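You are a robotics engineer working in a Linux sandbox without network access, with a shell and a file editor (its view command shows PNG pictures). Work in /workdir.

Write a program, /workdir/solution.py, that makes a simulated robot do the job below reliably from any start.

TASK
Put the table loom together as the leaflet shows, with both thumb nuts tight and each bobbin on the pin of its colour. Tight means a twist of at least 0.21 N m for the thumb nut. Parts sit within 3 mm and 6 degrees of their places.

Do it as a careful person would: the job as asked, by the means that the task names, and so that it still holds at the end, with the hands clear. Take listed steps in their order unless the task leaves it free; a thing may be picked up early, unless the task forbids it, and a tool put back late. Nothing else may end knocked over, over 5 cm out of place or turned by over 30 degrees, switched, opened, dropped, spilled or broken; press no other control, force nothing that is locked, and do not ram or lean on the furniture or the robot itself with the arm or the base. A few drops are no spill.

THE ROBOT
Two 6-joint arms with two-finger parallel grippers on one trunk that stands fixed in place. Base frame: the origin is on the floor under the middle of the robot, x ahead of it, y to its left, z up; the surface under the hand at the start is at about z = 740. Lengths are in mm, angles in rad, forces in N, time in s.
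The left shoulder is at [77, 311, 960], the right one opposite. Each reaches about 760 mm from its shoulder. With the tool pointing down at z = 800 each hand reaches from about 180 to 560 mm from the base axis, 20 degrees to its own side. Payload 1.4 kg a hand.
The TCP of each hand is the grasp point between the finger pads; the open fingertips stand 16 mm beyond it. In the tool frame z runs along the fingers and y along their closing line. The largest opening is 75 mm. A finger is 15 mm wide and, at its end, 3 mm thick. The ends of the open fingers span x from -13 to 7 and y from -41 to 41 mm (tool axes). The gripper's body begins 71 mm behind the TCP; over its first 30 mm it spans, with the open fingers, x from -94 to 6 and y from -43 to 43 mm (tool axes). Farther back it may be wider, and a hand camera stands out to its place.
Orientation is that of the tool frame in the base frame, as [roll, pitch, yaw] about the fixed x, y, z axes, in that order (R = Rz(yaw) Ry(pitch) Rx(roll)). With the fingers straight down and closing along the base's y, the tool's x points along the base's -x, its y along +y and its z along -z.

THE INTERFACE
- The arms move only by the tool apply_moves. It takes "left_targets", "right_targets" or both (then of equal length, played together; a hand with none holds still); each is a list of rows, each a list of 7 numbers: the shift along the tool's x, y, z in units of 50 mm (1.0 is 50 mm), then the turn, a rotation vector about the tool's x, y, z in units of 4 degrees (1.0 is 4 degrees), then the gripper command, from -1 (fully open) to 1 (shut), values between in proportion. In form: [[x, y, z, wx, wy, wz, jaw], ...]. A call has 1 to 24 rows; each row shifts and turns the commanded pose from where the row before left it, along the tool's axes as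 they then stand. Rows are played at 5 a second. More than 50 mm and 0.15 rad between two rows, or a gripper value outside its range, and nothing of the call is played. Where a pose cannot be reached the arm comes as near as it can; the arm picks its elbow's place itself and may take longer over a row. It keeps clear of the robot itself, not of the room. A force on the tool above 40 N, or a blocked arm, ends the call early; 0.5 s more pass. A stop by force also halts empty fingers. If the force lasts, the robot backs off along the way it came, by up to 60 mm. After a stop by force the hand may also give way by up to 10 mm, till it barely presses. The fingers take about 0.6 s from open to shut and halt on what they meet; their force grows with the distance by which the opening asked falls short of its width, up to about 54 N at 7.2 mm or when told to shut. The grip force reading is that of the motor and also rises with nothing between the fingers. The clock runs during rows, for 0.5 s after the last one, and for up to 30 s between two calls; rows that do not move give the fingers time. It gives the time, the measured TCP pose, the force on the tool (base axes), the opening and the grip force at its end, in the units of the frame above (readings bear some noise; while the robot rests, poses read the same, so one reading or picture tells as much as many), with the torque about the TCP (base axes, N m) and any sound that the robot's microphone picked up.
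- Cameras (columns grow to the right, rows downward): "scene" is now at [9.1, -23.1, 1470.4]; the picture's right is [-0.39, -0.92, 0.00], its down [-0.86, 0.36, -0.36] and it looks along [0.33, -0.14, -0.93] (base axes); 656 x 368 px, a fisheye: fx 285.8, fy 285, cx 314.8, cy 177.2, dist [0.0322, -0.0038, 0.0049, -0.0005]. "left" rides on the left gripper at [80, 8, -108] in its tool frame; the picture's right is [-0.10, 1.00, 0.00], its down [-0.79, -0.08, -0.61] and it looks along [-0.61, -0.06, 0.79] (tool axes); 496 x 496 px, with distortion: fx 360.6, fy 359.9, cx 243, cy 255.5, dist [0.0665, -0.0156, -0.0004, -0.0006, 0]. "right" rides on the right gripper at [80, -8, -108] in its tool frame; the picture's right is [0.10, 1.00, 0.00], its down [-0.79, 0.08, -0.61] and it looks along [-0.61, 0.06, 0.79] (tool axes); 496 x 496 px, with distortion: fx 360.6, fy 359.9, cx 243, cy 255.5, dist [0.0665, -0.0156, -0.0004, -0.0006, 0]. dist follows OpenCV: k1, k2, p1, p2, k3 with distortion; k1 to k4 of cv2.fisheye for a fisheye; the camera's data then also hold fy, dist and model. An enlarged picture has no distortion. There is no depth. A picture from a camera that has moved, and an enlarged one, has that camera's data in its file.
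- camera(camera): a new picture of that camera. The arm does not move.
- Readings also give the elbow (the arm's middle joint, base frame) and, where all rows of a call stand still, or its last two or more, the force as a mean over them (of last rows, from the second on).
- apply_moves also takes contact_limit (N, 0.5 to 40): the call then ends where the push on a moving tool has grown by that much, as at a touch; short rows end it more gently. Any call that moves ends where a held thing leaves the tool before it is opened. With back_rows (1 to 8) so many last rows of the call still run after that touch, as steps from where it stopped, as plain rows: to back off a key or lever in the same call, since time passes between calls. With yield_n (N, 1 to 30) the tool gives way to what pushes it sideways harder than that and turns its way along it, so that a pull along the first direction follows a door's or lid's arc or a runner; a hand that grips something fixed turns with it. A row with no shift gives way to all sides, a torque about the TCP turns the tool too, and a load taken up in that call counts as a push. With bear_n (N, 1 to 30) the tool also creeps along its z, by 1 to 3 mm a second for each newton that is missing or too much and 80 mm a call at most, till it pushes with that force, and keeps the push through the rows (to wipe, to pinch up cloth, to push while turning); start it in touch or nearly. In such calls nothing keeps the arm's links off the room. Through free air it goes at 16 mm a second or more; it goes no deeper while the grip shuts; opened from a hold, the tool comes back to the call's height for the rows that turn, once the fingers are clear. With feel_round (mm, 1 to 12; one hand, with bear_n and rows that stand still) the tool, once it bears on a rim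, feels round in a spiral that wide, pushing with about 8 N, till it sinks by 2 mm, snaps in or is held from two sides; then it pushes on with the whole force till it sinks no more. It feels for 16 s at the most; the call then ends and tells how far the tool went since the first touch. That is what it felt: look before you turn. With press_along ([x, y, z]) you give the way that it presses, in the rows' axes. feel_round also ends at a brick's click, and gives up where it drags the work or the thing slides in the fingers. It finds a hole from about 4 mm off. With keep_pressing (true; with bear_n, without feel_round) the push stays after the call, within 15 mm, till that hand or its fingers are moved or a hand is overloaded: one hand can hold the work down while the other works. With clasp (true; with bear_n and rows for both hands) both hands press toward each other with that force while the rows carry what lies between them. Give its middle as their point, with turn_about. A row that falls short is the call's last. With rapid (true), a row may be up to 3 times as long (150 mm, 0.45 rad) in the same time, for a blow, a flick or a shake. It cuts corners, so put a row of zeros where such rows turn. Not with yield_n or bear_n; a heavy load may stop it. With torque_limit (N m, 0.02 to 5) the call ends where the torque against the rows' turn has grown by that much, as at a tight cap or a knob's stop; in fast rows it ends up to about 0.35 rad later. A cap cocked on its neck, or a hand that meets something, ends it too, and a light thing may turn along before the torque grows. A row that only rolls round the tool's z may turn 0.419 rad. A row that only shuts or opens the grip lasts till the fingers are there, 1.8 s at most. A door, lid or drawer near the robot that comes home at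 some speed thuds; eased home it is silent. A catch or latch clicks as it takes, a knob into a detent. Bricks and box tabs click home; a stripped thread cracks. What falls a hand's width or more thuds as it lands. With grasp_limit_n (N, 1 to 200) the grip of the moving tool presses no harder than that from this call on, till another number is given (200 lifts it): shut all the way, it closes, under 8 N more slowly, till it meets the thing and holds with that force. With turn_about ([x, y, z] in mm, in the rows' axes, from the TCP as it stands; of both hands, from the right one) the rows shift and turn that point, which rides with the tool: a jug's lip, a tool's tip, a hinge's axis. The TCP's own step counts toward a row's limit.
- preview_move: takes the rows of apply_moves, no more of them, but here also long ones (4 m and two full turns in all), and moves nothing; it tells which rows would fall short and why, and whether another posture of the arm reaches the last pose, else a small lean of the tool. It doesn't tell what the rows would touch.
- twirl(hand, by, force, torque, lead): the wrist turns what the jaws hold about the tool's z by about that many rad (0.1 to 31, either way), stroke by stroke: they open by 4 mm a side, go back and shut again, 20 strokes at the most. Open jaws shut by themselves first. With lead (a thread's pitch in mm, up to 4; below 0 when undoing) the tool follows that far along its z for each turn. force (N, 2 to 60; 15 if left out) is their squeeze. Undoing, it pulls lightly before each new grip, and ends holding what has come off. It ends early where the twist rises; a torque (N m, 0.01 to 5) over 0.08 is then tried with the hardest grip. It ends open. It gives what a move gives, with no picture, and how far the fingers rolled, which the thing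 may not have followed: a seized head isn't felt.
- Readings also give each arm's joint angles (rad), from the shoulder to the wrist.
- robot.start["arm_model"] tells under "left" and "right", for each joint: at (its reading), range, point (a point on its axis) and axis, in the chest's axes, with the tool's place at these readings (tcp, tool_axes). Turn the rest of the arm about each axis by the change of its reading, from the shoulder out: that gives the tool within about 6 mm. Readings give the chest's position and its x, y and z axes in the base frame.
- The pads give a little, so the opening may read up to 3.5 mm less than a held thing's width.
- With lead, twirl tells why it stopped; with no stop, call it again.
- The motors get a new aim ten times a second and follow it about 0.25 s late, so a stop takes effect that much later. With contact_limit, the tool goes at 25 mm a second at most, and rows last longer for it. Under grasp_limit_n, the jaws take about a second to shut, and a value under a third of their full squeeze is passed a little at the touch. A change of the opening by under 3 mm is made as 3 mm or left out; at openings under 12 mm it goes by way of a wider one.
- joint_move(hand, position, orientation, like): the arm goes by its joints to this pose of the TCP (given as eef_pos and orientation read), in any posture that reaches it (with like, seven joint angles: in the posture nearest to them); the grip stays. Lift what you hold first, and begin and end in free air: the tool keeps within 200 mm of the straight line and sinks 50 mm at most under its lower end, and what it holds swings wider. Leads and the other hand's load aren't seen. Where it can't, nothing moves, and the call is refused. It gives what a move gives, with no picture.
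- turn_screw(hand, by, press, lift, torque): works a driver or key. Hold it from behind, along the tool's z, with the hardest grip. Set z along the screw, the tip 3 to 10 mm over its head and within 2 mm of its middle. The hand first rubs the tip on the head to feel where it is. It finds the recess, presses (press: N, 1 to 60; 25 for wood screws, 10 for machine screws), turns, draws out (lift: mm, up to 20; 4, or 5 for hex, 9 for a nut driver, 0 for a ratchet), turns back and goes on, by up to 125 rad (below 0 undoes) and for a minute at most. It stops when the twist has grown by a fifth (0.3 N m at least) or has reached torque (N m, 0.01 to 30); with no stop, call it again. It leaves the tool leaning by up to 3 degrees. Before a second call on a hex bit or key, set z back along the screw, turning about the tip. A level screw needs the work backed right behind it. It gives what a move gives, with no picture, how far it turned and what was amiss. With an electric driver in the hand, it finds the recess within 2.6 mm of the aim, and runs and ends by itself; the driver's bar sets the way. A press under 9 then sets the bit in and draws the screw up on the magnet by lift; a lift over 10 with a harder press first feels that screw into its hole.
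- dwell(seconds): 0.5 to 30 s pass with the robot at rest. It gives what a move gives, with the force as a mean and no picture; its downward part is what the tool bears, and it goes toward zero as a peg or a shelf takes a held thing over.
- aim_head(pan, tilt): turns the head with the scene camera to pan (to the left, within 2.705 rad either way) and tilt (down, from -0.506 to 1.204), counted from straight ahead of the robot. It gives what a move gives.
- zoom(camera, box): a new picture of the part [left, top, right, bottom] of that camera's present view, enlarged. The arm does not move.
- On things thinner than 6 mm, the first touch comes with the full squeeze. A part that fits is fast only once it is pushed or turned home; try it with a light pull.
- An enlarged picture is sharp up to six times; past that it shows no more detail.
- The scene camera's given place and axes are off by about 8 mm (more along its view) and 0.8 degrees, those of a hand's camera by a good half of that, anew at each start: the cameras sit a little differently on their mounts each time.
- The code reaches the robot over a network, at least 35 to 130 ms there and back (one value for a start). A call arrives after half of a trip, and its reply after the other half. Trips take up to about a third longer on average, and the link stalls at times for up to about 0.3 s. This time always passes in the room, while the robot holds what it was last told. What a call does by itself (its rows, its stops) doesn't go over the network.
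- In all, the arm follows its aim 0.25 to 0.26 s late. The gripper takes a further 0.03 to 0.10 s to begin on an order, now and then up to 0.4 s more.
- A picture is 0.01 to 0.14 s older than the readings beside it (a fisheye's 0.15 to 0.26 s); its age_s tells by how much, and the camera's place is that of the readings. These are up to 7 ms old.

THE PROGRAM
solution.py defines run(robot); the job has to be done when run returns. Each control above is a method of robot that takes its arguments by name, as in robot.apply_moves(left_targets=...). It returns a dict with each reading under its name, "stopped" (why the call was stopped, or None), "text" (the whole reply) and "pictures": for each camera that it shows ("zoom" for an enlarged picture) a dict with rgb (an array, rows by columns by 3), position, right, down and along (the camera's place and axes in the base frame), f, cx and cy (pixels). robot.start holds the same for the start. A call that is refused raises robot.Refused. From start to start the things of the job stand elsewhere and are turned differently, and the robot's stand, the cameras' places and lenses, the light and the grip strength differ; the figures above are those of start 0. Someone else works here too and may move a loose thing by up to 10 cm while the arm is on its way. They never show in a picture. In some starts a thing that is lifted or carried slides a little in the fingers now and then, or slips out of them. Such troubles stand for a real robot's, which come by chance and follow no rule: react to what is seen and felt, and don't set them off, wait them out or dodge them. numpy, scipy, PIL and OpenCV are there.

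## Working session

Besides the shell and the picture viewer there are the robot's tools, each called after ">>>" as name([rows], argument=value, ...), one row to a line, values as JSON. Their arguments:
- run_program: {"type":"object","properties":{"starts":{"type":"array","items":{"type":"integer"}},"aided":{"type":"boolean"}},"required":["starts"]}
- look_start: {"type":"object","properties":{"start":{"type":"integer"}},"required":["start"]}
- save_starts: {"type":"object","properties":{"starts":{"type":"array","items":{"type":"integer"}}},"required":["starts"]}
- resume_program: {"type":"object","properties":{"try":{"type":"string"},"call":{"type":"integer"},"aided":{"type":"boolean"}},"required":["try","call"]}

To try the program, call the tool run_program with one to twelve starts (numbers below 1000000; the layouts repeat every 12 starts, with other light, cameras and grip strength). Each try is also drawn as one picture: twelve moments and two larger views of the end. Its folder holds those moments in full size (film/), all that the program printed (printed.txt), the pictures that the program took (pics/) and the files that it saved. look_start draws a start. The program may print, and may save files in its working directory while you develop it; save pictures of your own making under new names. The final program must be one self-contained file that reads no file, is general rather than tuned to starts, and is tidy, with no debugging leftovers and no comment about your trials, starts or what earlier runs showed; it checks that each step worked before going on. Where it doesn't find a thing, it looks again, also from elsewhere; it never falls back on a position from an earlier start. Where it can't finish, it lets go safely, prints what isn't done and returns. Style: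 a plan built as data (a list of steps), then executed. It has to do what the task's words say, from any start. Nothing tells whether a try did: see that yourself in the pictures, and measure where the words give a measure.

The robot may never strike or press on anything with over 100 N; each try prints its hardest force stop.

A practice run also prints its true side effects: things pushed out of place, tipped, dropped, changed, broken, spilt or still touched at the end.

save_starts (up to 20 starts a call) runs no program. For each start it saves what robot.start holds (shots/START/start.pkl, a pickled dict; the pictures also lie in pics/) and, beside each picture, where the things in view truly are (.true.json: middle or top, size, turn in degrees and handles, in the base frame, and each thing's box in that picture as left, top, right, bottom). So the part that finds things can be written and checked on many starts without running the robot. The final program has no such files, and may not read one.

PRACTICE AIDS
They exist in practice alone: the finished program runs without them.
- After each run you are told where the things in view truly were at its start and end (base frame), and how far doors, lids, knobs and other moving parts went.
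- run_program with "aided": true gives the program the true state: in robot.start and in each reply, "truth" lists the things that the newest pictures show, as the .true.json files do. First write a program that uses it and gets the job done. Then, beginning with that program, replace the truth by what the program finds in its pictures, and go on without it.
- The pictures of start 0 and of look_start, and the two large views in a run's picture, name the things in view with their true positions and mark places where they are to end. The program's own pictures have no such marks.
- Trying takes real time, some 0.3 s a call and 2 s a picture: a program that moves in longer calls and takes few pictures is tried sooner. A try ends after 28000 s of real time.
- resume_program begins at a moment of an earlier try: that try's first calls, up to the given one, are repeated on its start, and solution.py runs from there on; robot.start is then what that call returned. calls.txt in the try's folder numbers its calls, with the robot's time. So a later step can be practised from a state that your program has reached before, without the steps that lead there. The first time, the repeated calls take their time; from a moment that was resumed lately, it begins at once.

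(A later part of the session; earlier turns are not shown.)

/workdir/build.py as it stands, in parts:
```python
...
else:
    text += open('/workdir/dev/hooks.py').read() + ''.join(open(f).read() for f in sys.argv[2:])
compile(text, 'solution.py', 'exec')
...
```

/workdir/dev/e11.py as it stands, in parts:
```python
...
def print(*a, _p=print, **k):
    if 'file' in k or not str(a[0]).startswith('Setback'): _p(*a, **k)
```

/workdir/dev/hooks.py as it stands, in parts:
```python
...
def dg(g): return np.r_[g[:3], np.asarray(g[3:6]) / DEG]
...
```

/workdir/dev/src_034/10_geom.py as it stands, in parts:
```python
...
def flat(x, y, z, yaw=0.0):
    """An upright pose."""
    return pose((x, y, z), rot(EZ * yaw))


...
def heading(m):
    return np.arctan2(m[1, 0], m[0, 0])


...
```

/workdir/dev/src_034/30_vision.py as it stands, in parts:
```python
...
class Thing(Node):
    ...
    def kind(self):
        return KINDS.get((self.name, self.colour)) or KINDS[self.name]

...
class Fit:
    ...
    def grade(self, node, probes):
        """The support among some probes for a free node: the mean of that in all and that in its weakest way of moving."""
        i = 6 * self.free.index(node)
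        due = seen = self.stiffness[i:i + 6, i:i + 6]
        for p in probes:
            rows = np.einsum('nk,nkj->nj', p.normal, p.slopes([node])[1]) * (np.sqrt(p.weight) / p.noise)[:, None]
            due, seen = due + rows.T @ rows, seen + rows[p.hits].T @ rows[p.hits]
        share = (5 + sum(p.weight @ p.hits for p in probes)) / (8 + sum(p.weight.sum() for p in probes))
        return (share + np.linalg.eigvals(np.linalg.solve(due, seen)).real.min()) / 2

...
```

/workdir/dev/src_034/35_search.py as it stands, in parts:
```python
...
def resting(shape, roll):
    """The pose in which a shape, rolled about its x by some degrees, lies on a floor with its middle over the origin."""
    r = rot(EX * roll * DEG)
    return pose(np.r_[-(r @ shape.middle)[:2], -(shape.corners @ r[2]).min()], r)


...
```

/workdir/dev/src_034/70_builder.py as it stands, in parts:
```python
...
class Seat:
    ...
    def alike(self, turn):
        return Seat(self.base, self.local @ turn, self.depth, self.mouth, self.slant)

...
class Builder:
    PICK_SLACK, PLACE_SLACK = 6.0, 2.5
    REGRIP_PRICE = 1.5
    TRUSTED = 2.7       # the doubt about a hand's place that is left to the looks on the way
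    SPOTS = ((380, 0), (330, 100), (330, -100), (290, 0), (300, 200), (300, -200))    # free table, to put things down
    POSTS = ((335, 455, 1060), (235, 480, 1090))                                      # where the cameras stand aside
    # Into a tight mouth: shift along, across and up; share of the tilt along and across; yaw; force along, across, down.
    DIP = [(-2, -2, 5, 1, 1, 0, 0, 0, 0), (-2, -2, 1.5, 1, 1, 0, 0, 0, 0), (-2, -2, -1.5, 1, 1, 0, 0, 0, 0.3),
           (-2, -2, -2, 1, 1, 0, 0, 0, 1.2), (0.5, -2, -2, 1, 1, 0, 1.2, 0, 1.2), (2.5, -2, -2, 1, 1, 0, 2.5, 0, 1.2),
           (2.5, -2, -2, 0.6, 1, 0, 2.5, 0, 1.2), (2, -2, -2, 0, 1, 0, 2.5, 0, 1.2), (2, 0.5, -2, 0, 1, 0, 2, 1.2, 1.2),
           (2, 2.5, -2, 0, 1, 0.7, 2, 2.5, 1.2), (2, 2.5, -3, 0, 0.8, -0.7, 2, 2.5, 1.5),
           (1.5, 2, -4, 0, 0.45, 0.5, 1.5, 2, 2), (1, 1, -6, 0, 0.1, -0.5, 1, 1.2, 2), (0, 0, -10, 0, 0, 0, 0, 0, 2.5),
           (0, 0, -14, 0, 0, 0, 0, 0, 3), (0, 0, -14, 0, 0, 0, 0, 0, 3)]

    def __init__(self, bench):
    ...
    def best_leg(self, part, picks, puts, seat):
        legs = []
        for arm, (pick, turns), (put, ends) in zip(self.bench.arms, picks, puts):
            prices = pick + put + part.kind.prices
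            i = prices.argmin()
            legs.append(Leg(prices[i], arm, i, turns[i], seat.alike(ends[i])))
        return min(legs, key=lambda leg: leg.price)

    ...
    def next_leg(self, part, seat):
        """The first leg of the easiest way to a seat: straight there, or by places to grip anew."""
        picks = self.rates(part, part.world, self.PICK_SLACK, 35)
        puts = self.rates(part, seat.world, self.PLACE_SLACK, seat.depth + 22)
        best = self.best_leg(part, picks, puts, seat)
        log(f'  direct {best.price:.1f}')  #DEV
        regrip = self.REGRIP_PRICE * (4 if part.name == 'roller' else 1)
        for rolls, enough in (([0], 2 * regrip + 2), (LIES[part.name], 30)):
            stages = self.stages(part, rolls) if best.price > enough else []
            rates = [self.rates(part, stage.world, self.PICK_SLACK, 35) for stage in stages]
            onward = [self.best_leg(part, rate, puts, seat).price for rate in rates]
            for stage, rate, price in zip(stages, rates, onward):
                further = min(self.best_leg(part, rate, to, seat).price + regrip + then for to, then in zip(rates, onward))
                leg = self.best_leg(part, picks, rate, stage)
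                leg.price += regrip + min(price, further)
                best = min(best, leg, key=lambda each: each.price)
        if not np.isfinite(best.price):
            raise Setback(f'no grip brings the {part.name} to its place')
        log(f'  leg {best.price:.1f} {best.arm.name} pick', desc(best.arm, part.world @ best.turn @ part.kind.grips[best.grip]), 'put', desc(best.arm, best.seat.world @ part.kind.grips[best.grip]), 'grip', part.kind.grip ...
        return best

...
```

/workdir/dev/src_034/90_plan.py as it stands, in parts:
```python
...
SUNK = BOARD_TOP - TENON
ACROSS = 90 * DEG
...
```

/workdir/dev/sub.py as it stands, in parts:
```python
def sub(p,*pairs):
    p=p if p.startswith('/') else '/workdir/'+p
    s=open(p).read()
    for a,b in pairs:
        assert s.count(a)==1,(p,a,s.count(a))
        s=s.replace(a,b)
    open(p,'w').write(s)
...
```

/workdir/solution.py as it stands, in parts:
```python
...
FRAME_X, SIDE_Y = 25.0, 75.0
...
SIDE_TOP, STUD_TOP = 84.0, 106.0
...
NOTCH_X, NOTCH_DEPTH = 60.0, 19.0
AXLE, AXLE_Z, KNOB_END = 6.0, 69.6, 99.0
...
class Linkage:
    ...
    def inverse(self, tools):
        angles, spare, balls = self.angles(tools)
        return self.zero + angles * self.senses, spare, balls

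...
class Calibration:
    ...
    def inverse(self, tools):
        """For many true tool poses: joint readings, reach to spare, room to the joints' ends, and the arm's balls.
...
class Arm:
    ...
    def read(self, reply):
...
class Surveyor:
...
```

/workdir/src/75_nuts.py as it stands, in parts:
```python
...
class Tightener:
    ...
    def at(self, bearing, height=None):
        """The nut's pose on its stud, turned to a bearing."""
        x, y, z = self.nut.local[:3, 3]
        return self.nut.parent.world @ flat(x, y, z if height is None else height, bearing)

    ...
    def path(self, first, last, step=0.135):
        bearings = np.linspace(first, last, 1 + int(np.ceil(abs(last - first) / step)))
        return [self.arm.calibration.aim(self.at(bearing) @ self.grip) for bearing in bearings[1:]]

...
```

```bash
cd /workdir; sed -n 1930,2368p solution.py
```

```text
            if near or arm.opening == 0 or arm.stopped:
                self.withdraw(arm, part)
        for arm in self.bench.arms:
            self.park(arm)

    def slack(self, arm, tool, width, part, most):
        """How far the fingers can open on each side of a part."""
        things = self.bench.obstacles(part)
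        for slack in np.arange(most, 2.9, -1.0):
            if clearance(arm.balls(tool[None], width, slack)[2][:, :2 * len(FINGER_POINTS)], things).min() > 1.2:
                return slack
        return self.PLACE_SLACK

    def sight(self, arm, part, doubt=None, watched=False):
        """Measure a part's pose, allowing for more if it is not as thought."""
        wider = [SLID, spread(6, 6)] if part is arm.held else [] if part.step else [spread((6, 6, 2), (2, 2, 5))]
        if not self.bench.look(arm, part, [part.cov if doubt is None else doubt, *wider], watched):
            if not part.step:
                self.bench.doubted.add(part)
            raise Setback(f'the {part.name} is not seen')

    def check_neighbours(self):
        """Stop for a new survey if the last look missed a loose part."""
        missed = {thing for thing in self.bench.missed - self.excused if thing.name in STOCK and not thing.step}
        self.excused |= missed
        if missed:
            raise Setback(f'the {missed.pop().name} nearby is not seen')

    # -- picking --

    def straddle(self, arm, part, held, width):
        """Bring the open fingers round a part; returns how far they are then off the grip."""
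        opening = width + 2 * max(self.PICK_SLACK, self.slack(arm, part.world @ held, width, part, 9))
        up = way_out(part.world @ held)
        height = self.arrive(arm, part.world @ held, up, 20, opening)
        self.sight(arm, part, part.cov if part.step else part.cov + spread((2, 2, 0.2), (0.1, 0.1, 2)))
        self.check_neighbours()
        for _ in range(3):
            self.descend(arm, part.world @ held, up, height, share=0.6)
            self.sight(arm, part)
            off = inv(held) @ inv(part.world) @ arm.hand.local
            if np.abs(off[:3, 3]).max() < 2.2:
                break
            height = 16
        return off

    def pick(self, arm, part, grip):
        held, width = part.kind.grips[grip], part.kind.widths[grip]
        off = self.straddle(arm, part, held, width)
        self.go(arm, [arm.aim] * 3, 0.0)
        if abs(arm.width - width + 1) > 3.5:
            raise Setback('the grip missed')
        part.put(inv(held @ pose(off[:3, 3] * (1, 0, 1), rot(rotvec(off[:3, :3]) * EY))), arm.hand)
        arm.held, part.cov = part, HELD
        self.go(arm, arm.line(raised(arm.aimed, 24), step=8))
        self.sight(arm, part)

    # -- placing --

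    def dipping(self, arm, seat):
        """Poses, forces and their points by which a part enters a tight mouth.

        It comes down tilted, so that one corner dips in, and is drawn against the mouth's end and then its side.
        """
        half, axes = np.array(seat.mouth, float), self.bench.board.world[:3, :3]
        way = np.sign((arm.link.points[0] - seat.world[:3, 3]) @ axes)[:2]
        order, steps = np.argsort(-half), []
        for row in self.DIP:
            shift, share, drag = (np.array(pair)[order] * way for pair in (row[0:2], row[3:5], row[6:8]))
            tilt, low = share * np.clip(0.9 / half, 3 * DEG, 9 * DEG), axes @ np.r_[share * half, 0]
            leaning = turned(seat.world, seat.world[:3, 3] + low, axes @ (-tilt[1], tilt[0], row[5] * DEG))
            part = shifted(leaning, axes @ np.r_[shift, seat.depth + row[2]])
            steps.append((part, axes @ np.r_[drag, -row[8]], part[:3, 3] + low))
        return steps

    def lowering(self, seat):
        """Poses, forces and their points by which a part goes into a seat that leads it."""
        heights = np.r_[np.linspace(seat.depth + 5, 0, 2 + int(seat.depth // 4)), 0, 0]
        return [(shifted(seat.world, min(h, seat.depth) * EZ + max(h - seat.depth, 0) * seat.up), -EZ * (h == 0),
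                 seat.world[:3, 3]) for h in heights]

    def rocking(self, seat, height):
        """Poses, forces and their points by which a part that is partly in is worked home."""
        steps = []
        for i, a in enumerate(np.arange(12) * np.pi / 3):
            out = np.array([np.cos(a), np.sin(a), 0]) * (i < 10)
            part = raised(nudge(seat.world, np.r_[out, np.cross(out, EZ) * DEG]), height * max(0, 1 - i / 8))
            steps.append((part, 1.2 * out - 3 * EZ, part[:3, 3]))
        return steps

    def press(self, arm, seat, steps):
        """Lead the held part through some steps in touch; returns how high it then is over its seat."""
        tools = [part @ inv(arm.held.local) for part, _, _ in steps]
        pushes = [np.r_[force, np.cross(point - tool[:3, 3], force)] for tool, (_, force, point) in zip(tools, steps)]
        self.go(arm, [arm.calibration.aim(tool) for tool in tools], pushes=pushes, steady=True)
        self.sight(arm, arm.held, HELD + spread(1, 1), watched=True)
        return gap(seat.world, arm.held.world)[2]

    def place(self, arm, seat):
        part = arm.held

        def steps():
            return self.dipping(arm, seat) if seat.mouth else self.lowering(seat)

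        def hover():
            return steps()[0][0] @ inv(part.local)

        height = self.arrive(arm, hover(), seat.up, 14)
        self.sight(arm, part, HELD + SLID / 4, watched=True)
        for attempt in range(14):
            self.descend(arm, hover(), seat.up, height, share=0.6)
            self.sight(arm, part, watched=True)
            off = gap(steps()[0][0], part.world)
            height = 18
            if np.abs(off[:2]).max() > min(1.2 + 0.2 * attempt, 2.4) or np.abs(off[3:]).max() > DEG:
                continue
            left = self.press(arm, seat, steps()[1:])
            if left > 2 and (left < seat.depth - 3 or not seat.mouth):
                left = self.press(arm, seat, self.rocking(seat, left))
            if left < 2.5:
                return self.release(arm, seat)
            self.go(arm, arm.line(shifted(hover(), seat.up * height), step=8))
        raise Setback(f'the {part.name} does not go in')

    def release(self, arm, seat):
        """Let a part go where it sits, and rise from it."""
        part = arm.held
        part.put(seat.local, seat.base)
        arm.held, part.cov = None, at_rest(part)
        self.withdraw(arm, part)
        self.sight(arm, part, spread(2, 2), watched=True)

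    def carry(self, part, seat):
        """Bring a part to a seat."""
        for _ in range(4):
            leg = self.next_leg(part, seat)
            self.set_watch(leg.arm)
            part.put(part.local @ leg.turn, part.parent)
            self.pick(leg.arm, part, leg.grip)
            self.place(leg.arm, leg.seat)
            if leg.seat.base:
                return


# ---------------------------------------------------------------------------
# Tightening a thumb nut, stroke by stroke
# ---------------------------------------------------------------------------

class Tightener:
    SEATED = SIDE_TOP + RAIL_HEIGHT
    ON_STUD = spread(0.5, (0.2, 0.2, 0.01))
    LIGHT_GRIP = 10                     # it slips before it can do harm
    FREE, TIGHT = 0.14, 0.38            # twists as read, with room for the joints' friction
    SPARE, ROOM = 21, 0.21              # the reach and the joints' way that a stroke leaves unused
    BEAR = np.array([0, 0, -2.5, 0, 0, 0])

    def __init__(self, builder, nut):
        self.builder, self.bench, self.nut = builder, builder.bench, nut
        self.arm, self.grip, self.first, self.last = self.widest_stroke()
        self.width = nut.kind.widths[0]

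    def at(self, bearing, height=None):
        """The nut's pose on its stud, turned to a bearing."""
        x, y, z = self.nut.local[:3, 3]
        return self.nut.parent.world @ flat(x, y, z if height is None else height, bearing)

    def widest_stroke(self):
        """The arm, its grip and the first and last bearing that get the most out of a stroke."""
        kind, options = self.nut.kind, []
        count = len(kind.alike)
        for arm in self.bench.arms:
            prices = np.max([self.builder.table(arm, self.nut, self.at(0, height), self.builder.PICK_SLACK, 24)
                             for height in (self.SEATED, self.nut.local[2, 3])], 0)
            spare, room = arm.calibration.inverse((self.at(0) @ kind.alike[:, None] @ kind.grips).reshape(-1, 4, 4))[1:3]
            gains = 1 - (prices + kind.prices) / 12 - ((spare < self.SPARE) | (room < self.ROOM)).reshape(count, -1)
            for grip in np.flatnonzero(np.isfinite(prices).any(0)):
                for first in np.flatnonzero(np.isfinite(prices[:, grip])):
                    steps = first - np.arange(count // 4)
                    total = np.cumsum(gains[steps, grip])
                    options.append((total.max(), arm, grip, steps[:total.argmax() + 1] * 2 * np.pi / count))
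        best = max(options, key=lambda option: option[0], default=(0,))
        if best[0] < 2:
            raise Setback('no hand can turn the nut')
        return best[1], kind.grips[best[2]], best[3][0], best[3][-1]

    def path(self, first, last, step=0.135):
        bearings = np.linspace(first, last, 1 + int(np.ceil(abs(last - first) / step)))
        return [self.arm.calibration.aim(self.at(bearing) @ self.grip) for bearing in bearings[1:]]

    def twist(self):
        """The torque that the hand bears about the stud, in N m."""
        arm = self.arm
        return arm.torque[2] + np.cross(arm.hand.at - self.nut.at, arm.force)[2] / 1000

    def stroke(self, bearing):
        """Grip lightly, turn from a bearing to the last one, let go and swing back."""
        arm = self.arm
        turn, back = [arm.aim] + self.path(bearing, self.last), self.path(self.last, self.first)
        openings = [0.0] * len(turn) + [self.width + 2 * self.builder.PICK_SLACK] * (1 + len(back))
        pushes = np.outer([0] + [1] * len(turn) + [0] * len(back), self.BEAR)
        self.builder.go(arm, turn + turn[-1:] + back, openings, pushes=pushes, squeeze=self.LIGHT_GRIP)
        if not arm.take_up_lag(most=4.5, share=0.5):
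            self.builder.withdraw(arm, self.nut)
            self.builder.straddle(arm, self.nut, self.grip, self.width)

    def firm_up(self, stalled):
        """Turn by small steps with the full grip while the twist rises or the nut stalls. True once it is tight."""
        arm, bearing = self.arm, self.first
        self.builder.go(arm, [arm.aim], 0.0)
        if abs(arm.width - self.width + 1) > 3.5:
            raise Setback('the grip missed')
        for count, bearing in enumerate(np.arange(self.first, self.last, -2.5 * DEG)[1:]):
            self.builder.go(arm, [arm.calibration.aim(self.at(bearing) @ self.grip)], pushes=self.BEAR)
            if self.twist() > self.TIGHT:
                return True
            if count >= 2 and self.twist() < self.FREE and not stalled:
                break
        self.stroke(bearing)
        return False

    def tighten(self):
        arm, nut, builder = self.arm, self.nut, self.builder
        builder.set_watch(arm)
        nut.put(flat(0, 0, nut.local[2, 3], self.first), nut.parent)
        nut.cov = self.ON_STUD
        builder.straddle(arm, nut, self.grip, self.width)
        heights = []
        while len(heights) < 10 or heights[-1] < heights[-10] - 0.5:
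            heights.append(nut.local[2, 3])
            stalled = len(heights) > 2 and heights[-3] - 0.3 < heights[-1] < self.SEATED + 1.5
            if (heights[-1] < self.SEATED + 0.5 or stalled) and self.firm_up(stalled):
                nut.checked = True
                return builder.withdraw(arm, nut)
            for _ in range(2 if heights[-1] < self.SEATED + 1 else 4):
                self.stroke(self.first)
            builder.sight(arm, nut, watched=True)
        raise Setback('the nut does not go down')


# ---------------------------------------------------------------------------
# Centring a part in its play: turning the nuts can shift the rollers and tilt the heddle
# ---------------------------------------------------------------------------

class Centrer:
    # The way in which a part gives (board's axes), the point to watch, its depth, its allowed offset, and the doubt.
    PLAYS = {'roller': (EY, 0 * EZ, KNOB_END, 1.5, spread((0.5, 4, 0.2), (0.15, 0.15, 0.5))),
             'heddle': (EX, 114 * EZ, 5.0, 3.0, spread(0.4, (0.2, 2.5, 0.3)))}
    TIPS = np.vstack([np.linspace((tip, side * 2.6, FINGER_TIP), (knee, side * 7.4, -11), 18)
                      for tip, knee in ((-6, -28), (FINGER_EDGE, FINGER_EDGE)) for side in (-1, 1)])

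    def __init__(self, builder, part):
        self.builder, self.bench, self.part = builder, builder.bench, part
        self.way, self.point, self.depth, self.allowed, self.doubt = self.PLAYS[part.name]

    def offset(self, arm):
        """How far the part is seen to be off the frame's middle."""
        self.builder.sight(arm, self.part, self.doubt, watched=True)
        return (apply(self.part.local, self.point) - FRAME_X * EX) @ self.way

    def easiest_poke(self, out, offset):
        """The arm and tool pose at which shut fingertips touch the centred part's face that looks in a direction."""
        face, tools = apply(self.part.world, self.point) + out * (self.depth - offset), []
        for bearing, lean, roll in itertools.product(range(-90, 91, 10), range(15, 91, 15), range(0, 360, 30)):
            axes = rot(EZ * bearing * DEG) @ rot(-EY * lean * DEG) @ DOWN @ rot(EZ * roll * DEG)
            tips = self.TIPS @ axes.T
            tips = tips[tips[:, 2] < tips[:, 2].min() + 8]
            tools.append(pose(face - np.r_[tips[(tips @ out).argmin(), :2], tips[:, 2].min() + 4], axes))
        tools, arms = np.array(tools), self.bench.arms
        stops = ((0, self.bench.obstacles(self.part)), (offset + 5, [self.part]), (35, self.bench.obstacles()))
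        prices = np.array([[arm.prices(pose(out * back) - np.eye(4) + tools, np.zeros(len(tools)), 3.0, things, 24)
                            for back, things in stops] for arm in arms]).sum(1)
        prices += 3 * (1 + tools[:, :3, 2] @ out)
        if not np.isfinite(prices.min()):
            raise Setback(f'no hand gets at the {self.part.name}')
        i, j = np.unravel_index(prices.argmin(), prices.shape)
        return arms[i], tools[j]

    def nudge(self, offset):
        """Push the part back by an offset, in steps that shrink with what is left of it."""
        builder, out = self.builder, np.sign(offset) * self.bench.board.world[:3, :3] @ self.way
        arm, goal = self.easiest_poke(out, abs(offset))
        builder.set_watch(arm)
        builder.go(arm, [arm.aim] * 3, 0.0)
        height = builder.arrive(arm, goal, out, 16)
        self.offset(arm)
        builder.descend(arm, goal, out, height, abs(offset) + 3)
        for _ in range(10):
            left = np.sign(offset) * self.offset(arm)
            ahead = (arm.hand.at - goal[:3, 3]) @ out
            if left < 0.6 * self.allowed or ahead < -3:
                break
            builder.go(arm, arm.line(shifted(arm.aimed, -out * max(0.7, 0.6 * max(left, ahead)))))
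        builder.go(arm, arm.line(shifted(arm.aimed, out * height), step=6))
        return arm

    def centre(self):
        arm = self.bench.arms[0]
        for _ in range(4):
            offset = self.offset(arm)
            if abs(offset) < self.allowed:
                self.part.checked = True
                return
            arm = self.nudge(offset)
        raise Setback(f'the {self.part.name} does not stay in the middle')


# ---------------------------------------------------------------------------
# The plan, in the leaflet's order
# ---------------------------------------------------------------------------

SUNK = BOARD_TOP - TENON
ACROSS = 90 * DEG
IN_NOTCH = dict(on='board', depth=SIDE_TOP + AXLE - AXLE_Z)
ON_TOP = dict(at=flat(0, 0, SIDE_TOP), depth=STUD_TOP - SIDE_TOP)
ON_STUD = dict(at=flat(0, 0, STUD_TOP - 4), depth=4)
ON_PIN = dict(at=flat(0, 0, 0), depth=PIN_TOP - BOARD_TOP)

PLAN = [
    dict(fit='right side', part='side', on='board', at=flat(FRAME_X, -SIDE_Y, SUNK), depth=TENON, mouth=(65, 8)),
    dict(fit='left side', part='side', on='board', at=flat(FRAME_X, SIDE_Y, SUNK), depth=TENON, mouth=(65, 8)),
    dict(fit='heddle', part='heddle', on='board', at=flat(FRAME_X, 0, SUNK, ACROSS), depth=TENON, mouth=(5, 60)),
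    dict(fit='warp roller', part='roller', colour='white', at=flat(FRAME_X + NOTCH_X, 0, SUNK + AXLE_Z, ACROSS), **IN_NOTCH),
    dict(fit='kilim roller', part='roller', colour='red', at=flat(FRAME_X - NOTCH_X, 0, SUNK + AXLE_Z, ACROSS), **IN_NOTCH),
    dict(fit='right rail', part='rail', on='right side', **ON_TOP),
    dict(fit='left rail', part='rail', on='left side', **ON_TOP),
    dict(fit='right nut', part='nut', on='right side', slant=-0.25, **ON_STUD),
    dict(tighten='right nut'),
    dict(fit='left nut', part='nut', on='left side', slant=0.25, **ON_STUD),
    dict(tighten='left nut'),
    dict(fit='yellow bobbin', part='bobbin', colour='yellow', on='yellow pin', **ON_PIN),
    dict(fit='blue bobbin', part='bobbin', colour='blue', on='blue pin', **ON_PIN),
    dict(fit='red bobbin', part='bobbin', colour='red', on='red pin', **ON_PIN),
    dict(fit='comb', part='comb', on='board', at=flat(PIN_X, COMB_Y, SUNK, ACROSS), depth=TENON, mouth=(6, 22)),
    dict(centre='warp roller'),
    dict(centre='kilim roller'),
    dict(centre='heddle'),
]


def title(step):
    return '{} the {}'.format(*next(iter(step.items())))


class Job:
    TRIES = 9

    def __init__(self, robot):
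        self.bench = Bench(robot)
        self.builder, self.surveyor = Builder(self.bench), Surveyor(self.bench)

    def named(self, name):
        """The board, a pin, or the part that a step has fitted; None if there is none."""
        bench = self.bench
        return {'board': bench.board, **bench.pins, **{thing.step: thing for thing in bench.things}}.get(name)

    def seat(self, step):
        if not self.named(step['on']):
            raise Setback(f"the {step['on']} is not seen")
        return Seat(self.named(step['on']), step['at'], step['depth'], step.get('mouth'), step.get('slant', 0))

    def parts_for(self, step):
        return [thing for thing in self.bench.things
                if thing.name == step['part'] and thing.colour == step.get('colour') and not thing.step]

    def is_done(self, step):
        """Whether a step is done; a part that is seen to sit in its seat is taken as fitted from then on."""
        if 'fit' not in step:
            part = self.named(*step.values())
            return bool(part) and part.checked
        if self.named(step['on']) and not self.named(step['fit']):
            seat = self.seat(step)
            for part in filter(seat.holds, self.parts_for(step)):
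                part.attach(seat.base)
                part.step = step['fit']
        return bool(self.named(step['fit']))

    def undone(self):
        return [step for step in PLAN if not self.is_done(step)]

    def execute(self, step):
        for arm in self.bench.arms:
            self.builder.calibrate(arm)
        if 'tighten' in step:
            return Tightener(self.builder, self.named(step['tighten'])).tighten()
        if 'centre' in step:
            return Centrer(self.builder, self.named(step['centre'])).centre()
        seat, parts = self.seat(step), self.parts_for(step)
        if not parts:
            raise Setback(f"the {step['fit']} is not found")
        self.builder.carry(min(parts, key=lambda part: np.linalg.norm(part.at - seat.world[:3, 3])), seat)
        if not self.is_done(step):
            raise Setback(f"the {step['fit']} does not sit in its place")
        self.builder.excused.clear()

    def look_round(self):
        """Survey the table with the hands out of the way, and again from elsewhere if a part is not found."""
        for _ in Builder.POSTS:
            self.builder.stand_back()
            self.builder.stand += 1
            if not self.surveyor.survey():
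                break
        self.builder.stand = 0

    def work(self):
        bench, failures = self.bench, 0
        bench.turn_head()
        for arm in bench.arms:
            bench.find_mount(arm)
        while failures < self.TRIES:
            try:
                self.look_round()
                steps = self.undone()
                if not steps:
                    return
                self.execute(steps[0])
                failures = 0
                for arm in bench.arms:
                    arm.failures.clear()
            except (Setback, bench.robot.Refused) as setback:
                print(f'Setback: {setback}')
                failures += 1
                for arm in bench.arms:
                    arm.failures += [] if arm.goal is None else [arm.goal]

    def finish(self):
        for _ in range(3):
            try:
                self.builder.stand_back()
                break
            except (Setback, self.bench.robot.Refused) as setback:
                print(f'Setback while letting go: {setback}')
        steps = self.undone()
        print('Not done: ' + ', '.join(map(title, steps)) if steps else 'The loom is put together.')


def run(robot):
    job = Job(robot)
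    job.work()
    job.finish()
```

```bash
cd /workdir; awk 'length>120{print FILENAME": "FNR": "length}' src/*.py | head -30; echo; grep -n "#DEV" src/*.py | wc -l; grep -n "DEV\|truth\|start [0-9]\|trial" solution.py; cat dev/sub.py; sed -n 85,138p src/90_plan.py; python3 - <<'E'
import ast,re,collections
t=open('/workdir/solution.py').read()
tree=ast.parse(t)
names=collections.Counter(re.findall(r'[A-Za-z_]\w*',t))
defs=set()
for n in ast.walk(tree):
    if isinstance(n,(ast.FunctionDef,ast.ClassDef)): defs.add(n.name)
    if isinstance(n,ast.Name) and isinstance(n.ctx,ast.Store): defs.add(n.id)
    if isinstance(n,ast.Attribute) and isinstance(n.ctx,ast.Store): defs.add(n.attr)
    if isinstance(n,ast.arg): defs.add(n.arg)
print([d for d in defs if names[d]<2])
E
```

```text
src/30_vision.py: 315: 123
src/35_search.py: 22: 121
src/60_bench.py: 85: 225
src/60_bench.py: 130: 404
src/65_survey.py: 62: 159
src/65_survey.py: 79: 162
src/65_survey.py: 129: 204
src/65_survey.py: 155: 133
src/70_builder.py: 42: 121
src/70_builder.py: 106: 123
src/70_builder.py: 112: 246
src/75_nuts.py: 32: 121
src/75_nuts.py: 42: 249
src/80_rollers.py: 21: 145
src/90_plan.py: 18: 125
src/90_plan.py: 19: 124

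32
def sub(p,*pairs):
    p=p if p.startswith('/') else '/workdir/'+p
    s=open(p).read()
    for a,b in pairs:
        assert s.count(a)==1,(p,a,s.count(a))
        s=s.replace(a,b)
    open(p,'w').write(s)
def between(p,a,b,new):
    """replace from the start of a up to (not including) b"""
    p=p if p.startswith('/') else '/workdir/'+p
    s=open(p).read(); assert s.count(a)==1,(a,s.count(a)); i=s.index(a); j=len(s) if b is None else s.index(b,i+len(a))
    open(p,'w').write(s[:i]+new+s[j:])
            raise Setback(f"the {step['fit']} is not found")
        self.builder.carry(min(parts, key=lambda part: np.linalg.norm(part.at - seat.world[:3, 3])), seat)
        if not self.is_done(step):
            raise Setback(f"the {step['fit']} does not sit in its place")
        self.builder.excused.clear()

    def look_round(self):
        """Survey the table with the hands out of the way, and again from elsewhere if a part is not found."""
        for _ in Builder.POSTS:
            self.builder.stand_back()
            self.builder.stand += 1
            if not self.surveyor.survey():
                break
        self.builder.stand = 0

    def work(self):
        bench, failures = self.bench, 0
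        bench.turn_head()
        for arm in bench.arms:
            bench.find_mount(arm)
        while failures < self.TRIES:
            try:
                self.look_round()
                steps = self.undone()
                save_state(self)  #DEV
                if not steps:
                    return
                log('STEP', title(steps[0]))  #DEV
                self.execute(steps[0])
                failures = 0
                for arm in bench.arms:
                    arm.failures.clear()
            except (Setback, bench.robot.Refused) as setback:
                print(f'Setback: {setback}')
                log('SETBACK', setback)  #DEV
                failures += 1
                for arm in bench.arms:
                    arm.failures += [] if arm.goal is None else [arm.goal]

    def finish(self):
        for _ in range(3):
            try:
                self.builder.stand_back()
                break
            except (Setback, self.bench.robot.Refused) as setback:
                print(f'Setback while letting go: {setback}')
        steps = self.undone()
        print('Not done: ' + ', '.join(map(title, steps)) if steps else 'The loom is put together.')


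def run(robot):
    job = Job(robot)
    job.work()
    job.finish()
['heading', '__len__', 'lean_of']
```

```bash
cd /workdir; grep -n "heading\|lean_of" src/* dev/hooks.py dev/e1[16].py | cut -c1-150; cat dev/hooks.py | head -120; cat dev/e11.py dev/e16.py
```

```text
src/10_geom.py:98:def heading(m):
src/10_geom.py:102:def lean_of(m):
src/65_survey.py:62:            show(fit, f'head mount {fit.support(board)[0]:.2f} {dg(gap(np.eye(4), bench.head.local))} board {board.at} {heading(bo
src/65_survey.py:129:        show(fit, f'examine {part.name} {share:.2f}/{count:.0f} at {part.middle} lean {lean_of(part.world) / DEG:.0f} moved {dg(f
src/65_survey.py:155:            log('  guesses', [(round(s, 2), p.middle.round().tolist(), round(lean_of(p.world) / DEG)) for s, p in guesses[:4]])  


# ======================= DEV =======================
import os, pickle, time
np.set_printoptions(precision=1, suppress=True, linewidth=220)
_T = {'f': None, 'n': 0, 'calls': 0, 't0': time.time(), 'rt': 0.0, 'clock': 0}
def dg(g): return np.r_[g[:3], np.asarray(g[3:6]) / DEG]
def log(*a):
    if _T['f'] is None: _T['f'] = open('trace.txt', 'w', buffering=1)
    print(f"[{_T['calls']:3d} {time.time() - _T['t0']:4.0f}s]", *a, file=_T['f'])
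def show(fit, text):
    _T['n'] += 1
    log(f"  p{_T['n']:03d}", text)
    os.makedirs('ov', exist_ok=True)
    for k, pic in enumerate(fit.pictures):
        s = 1.5 if pic.size[0] < 1000 else 1
        im = cv2.resize(pic.rgb[..., ::-1], None, fx=s, fy=s, interpolation=cv2.INTER_CUBIC)
        for p in fit.probes:
            if p.picture is pic:
                for (u, v), m in zip((p.pixels() + .5) * s - .5, p.miss):
                    cv2.circle(im, (int(round(u * 8)), int(round(v * 8))), 8, (0, 255, 0) if abs(m) < 1 else (255, 0, 255), -1, cv2.LINE_AA, 3)
        cv2.imwrite(f"ov/p{_T['n']:03d}{'' if k == 0 else k}.jpg", im, [1, 88])
class Rec:
    def __init__(s, robot): s.r = robot; s.start = robot.start; s.Refused = robot.Refused; s.log = [('start', {}, robot.start)]; s.last = robot.start; s.keep = False
    def __getattr__(s, n):
        def f(**k):
            t = time.time(); r = getattr(s.r, n)(**k); _T['calls'] += 1; _T['rt'] += time.time() - t; s.last = r
            if s.keep: s.log.append((n, k, r))
            for line in r.get('text', '').split('\n'):
                if 'sound' in line.lower() or 'heard' in line.lower(): log('  HEARD', line[:200])
            return r
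        return f
def save_state(job, name='state'):
    pickle.dump(state_of(job.bench)[0], open(f"{name}_{_T['calls']}.pkl", 'wb')); log('saved', name, _T['calls'])
def dump_look(b, arm, focus, doubts, watched, arms):
    d, idx = state_of(b); d.update(fisheye=None, start=None, arm=arm.name, focus=idx(focus), doubts=doubts, watched=watched, n=1 + watched + len(arms) - 1, pic=_T['n'] + 1, truth=b.robot.last.get('truth'))
    with open('looks.pkl', 'ab') as f: pickle.dump(d, f)
def state_of(b):
    nodes = b.things + b.lost + b.fences + list(b.pins.values()); i = 0
    while i < len(nodes):
        if isinstance(nodes[i].parent, Thing) and nodes[i].parent not in nodes: nodes.append(nodes[i].parent)
        i += 1
    idx = lambda n: None if n is None else nodes.index(n) if n in nodes else n.name
    d = dict(v=2, calls=_T['calls'], fisheye=b.fisheye, neck=b.neck.local, head=b.head.local, headcov=b.head.cov, start=b.robot.start0 if 'start0' in b.robot.__dict__ else b.robot.start,
             nodes=[dict({k: v for k, v in t.__dict__.items() if k != 'shape'}, parent=idx(t.parent)) for t in nodes],
             things=list(map(idx, b.things)), lost=list(map(idx, b.lost)), fences=list(map(idx, b.fences)), pins={k: idx(v) for k, v in b.pins.items()}, board=idx(b.board),
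             arms=[dict(state=a.calibration.state, cov=a.calibration.cov, cam=a.camera.local, held=idx(a.held), sense=a.calibration.sense, hand=a.hand.local, fingers=[f.local for f in a.fingers], limbs=[f.local for f in a.limbs],
                        rest={k: v for k, v in a.__dict__.items() if isinstance(v, (np.ndarray, float, int))}) for a in b.arms])
    return d, idx
def load_state(robot, path):
    d = pickle.load(open(path, 'rb')) if isinstance(path, str) else path; robot.start = robot.start0 = d['start']; job = Job(robot); b = job.bench; _T['calls'] = d['calls']
    b.fisheye = d['fisheye']; b.neck.local = d.get('neck', np.eye(4)); b.head.local, b.head.cov = d['head'], d.get('headcov', spread(8, .8)); job.nodes = nodes = []
    node = lambda i: None if i is None else nodes[i] if isinstance(i, int) else [a.hand for a in b.arms if a.name == i][0]
    if 'v' in d:
        for t in d['nodes']: n = Thing(t['name'], t['local']); n.__dict__.update(t); n.checked = t.get('checked', t.get('tight')); nodes.append(n)
        for n in nodes: n.parent = node(n.parent)
        b.things, b.lost, b.fences = (list(map(node, d[k])) for k in ('things', 'lost', 'fences')); b.pins = {k: node(v) for k, v in d['pins'].items()}; b.board = node(d['board'])
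    for a, s in zip(b.arms, d['arms']):
        a.calibration.state, a.camera.local, a.held, a.hand.local = s['state'], s['cam'], node(s['held']), s['hand']; a.__dict__.update(s['rest']); a.calibration.sense = s['sense']
        if 'v' in d: a.calibration.cov = s['cov']
        if len(s['state']) == 36: a.calibration.state = np.delete(s['state'], [9, 10, 11]); a.calibration.cov = np.delete(np.delete(s['cov'], [9, 10, 11], 0), [9, 10, 11], 1) if 'v' in d else a.calibration.first_cov
        for f, m in zip(a.fingers + a.limbs, s['fingers'] + s['limbs']): f.local = m
    return job
def desc(arm, T):
    q, sp, room, _ = arm.calibration.inverse(T[None]); z = T[:3, 2]
    return f'{T[:3,3].round()} lean {np.degrees(np.arccos(-z[2])):.0f} az {np.degrees(np.arctan2(z[1],z[0])):.0f} tiltY {np.degrees(np.arcsin(T[2,1])):.0f} spare {sp[0]:.0f} room {room[0]:.2f}'
_run = globals().get('run')
def run(robot):
    import traceback
    _T.update(f=None, n=0, calls=0, t0=time.time(), rt=0.0)
    R = Rec(robot)
    try: (globals().get('experiment') or _run)(R)
    except Exception: log(traceback.format_exc()); print('CRASH', traceback.format_exc().split(chr(10))[-2][:150])
    finally:
        log('end; robot time', round(_T['rt']), 'cpu', round(time.process_time()), 'clock', R.last.get('clock'))
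        if R.keep: pickle.dump(R.log, open('log.pkl', 'wb'))
def truth_of(b, part):
    """truth minus estimate, of the part's middle"""
    ts = [t for t in b.robot.last.get('truth') or [] if part.name in t['name']]
    if not ts: return ''
    t = min(ts, key=lambda t: np.linalg.norm(np.array(t['centre']) - part.middle))
    bo = [np.array(x['centre']) - b.board.middle for x in b.robot.last.get('truth') if 'board' in x['name']]
    return f"truth-est {np.array(t['centre']) - part.middle - (bo[0] if bo else 0)}{'' if bo else '*'} tilt {t.get('tilt')}"
_tighten = Tightener.tighten
def _safe(self):
    import traceback
    try: _tighten(self)
    except (Setback, self.bench.robot.Refused): raise
    except Exception: log(traceback.format_exc()); self.nut.checked = True
Tightener.tighten = _safe
Job.TRIES = 5
def print(*a, _p=print, **k):
    if 'file' in k or not str(a[0]).startswith('Setback'): _p(*a, **k)
PLAN.insert(11, PLAN.pop())
Centrer.PLAYS['roller'] = Centrer.PLAYS['roller'][:3] + (1.1,) + Centrer.PLAYS['roller'][4:]
```

```bash
cd /workdir; cp -r src dev/src_034b; python3 - <<'E'
import sys; sys.path.insert(0,'/workdir/dev')
from sub import *
sub('src/10_geom.py', ('''def heading(m):
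    return np.arctan2(m[1, 0], m[0, 0])


def lean_of(m):
    """The angle between a pose's z axis and the vertical."""
    return np.arccos(np.clip(m[2, 2], -1, 1))


''',''))
sub('dev/hooks.py', ("def dg(g):", "def heading(m): return np.arctan2(m[1, 0], m[0, 0])\ndef lean_of(m): return np.arccos(np.clip(m[2, 2], -1, 1))\ndef dg(g):"))
sub('src/30_vision.py', ('"""The support among some probes for a free node: the mean of that in all and that in its weakest way of moving."""',
  '"""Some probes\' support for a free node: the mean of that in all and that in its weakest way of moving."""'))
sub('src/35_search.py', ('"""The pose in which a shape, rolled about its x by some degrees, lies on a floor with its middle over the origin."""',
  '"""The pose in which a shape, rolled about its x by some degrees, rests with its middle over the origin."""'))
sub('src/70_builder.py', ('# Into a tight mouth: shift along, across and up; share of the tilt along and across; yaw; force along, across, down.',
  '# Into a tight mouth: shift along, across, up; share of the tilt along, across; yaw; force along, across, down.'),
  ('''                further = min(self.best_leg(part, rate, to, seat).price + regrip + then for to, then in zip(rates, onward))
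''','''                further = min(self.best_leg(part, rate, to, seat).price + then for to, then in zip(rates, onward))
'''),
  ('leg.price += regrip + min(price, further)','leg.price += regrip + min(price, regrip + further)'))
sub('src/75_nuts.py', ('''            spare, room = arm.calibration.inverse((self.at(0) @ kind.alike[:, None] @ kind.grips).reshape(-1, 4, 4))[1:3]
''','''            tools = self.at(0) @ kind.alike[:, None] @ kind.grips
            spare, room = arm.calibration.inverse(tools.reshape(-1, 4, 4))[1:3]
'''))
sub('src/90_plan.py', ('''IN_NOTCH = dict(on='board', depth=SIDE_TOP + AXLE - AXLE_Z)
''','''FAR_AXLE, NEAR_AXLE = (flat(FRAME_X + x, 0, SUNK + AXLE_Z, ACROSS) for x in (NOTCH_X, -NOTCH_X))
IN_NOTCH = dict(on='board', depth=SIDE_TOP + AXLE - AXLE_Z)
'''),
 ("at=flat(FRAME_X + NOTCH_X, 0, SUNK + AXLE_Z, ACROSS), **IN_NOTCH","at=FAR_AXLE, **IN_NOTCH"),
 ("at=flat(FRAME_X - NOTCH_X, 0, SUNK + AXLE_Z, ACROSS), **IN_NOTCH","at=NEAR_AXLE, **IN_NOTCH"),
 ('''    TRIES = 9
''','''    TRIES, ROUNDS = 9, 80   # the most setbacks in a row, and the most beginnings of steps in all
'''),
 ('''        self.builder, self.surveyor = Builder(self.bench), Surveyor(self.bench)
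''','''        self.builder, self.surveyor = Builder(self.bench), Surveyor(self.bench)
        self.troubles = (Setback, robot.Refused, np.linalg.LinAlgError)
'''),
 ('''        while failures < self.TRIES:
            try:''','''        for _ in range(self.ROUNDS):
            try:'''),
 ('''            except (Setback, bench.robot.Refused) as setback:''','''            except self.troubles as setback:'''),
 ('''                failures += 1
''','''                failures += 1
                if failures == self.TRIES:
                    return
'''),
 ('''            except (Setback, self.bench.robot.Refused) as setback:''','''            except self.troubles as setback:'''))
E
python3 build.py final; awk 'length>120{print FNR": "length}' solution.py; tail -52 solution.py; python3 -c "import solution; print(len(solution.PLAN))"; rm -rf __pycache__
```

```text
        self.builder.carry(min(parts, key=lambda part: np.linalg.norm(part.at - seat.world[:3, 3])), seat)
        if not self.is_done(step):
            raise Setback(f"the {step['fit']} does not sit in its place")
        self.builder.excused.clear()

    def look_round(self):
        """Survey the table with the hands out of the way, and again from elsewhere if a part is not found."""
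        for _ in Builder.POSTS:
            self.builder.stand_back()
            self.builder.stand += 1
            if not self.surveyor.survey():
                break
        self.builder.stand = 0

    def work(self):
        bench, failures = self.bench, 0
        bench.turn_head()
        for arm in bench.arms:
            bench.find_mount(arm)
        for _ in range(self.ROUNDS):
            try:
                self.look_round()
                steps = self.undone()
                if not steps:
                    return
                self.execute(steps[0])
                failures = 0
                for arm in bench.arms:
                    arm.failures.clear()
            except self.troubles as setback:
                print(f'Setback: {setback}')
                failures += 1
                if failures == self.TRIES:
                    return
                for arm in bench.arms:
                    arm.failures += [] if arm.goal is None else [arm.goal]

    def finish(self):
        for _ in range(3):
            try:
                self.builder.stand_back()
                break
            except self.troubles as setback:
                print(f'Setback while letting go: {setback}')
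        steps = self.undone()
        print('Not done: ' + ', '.join(map(title, steps)) if steps else 'The loom is put together.')


def run(robot):
    job = Job(robot)
    job.work()
    job.finish()
18
```

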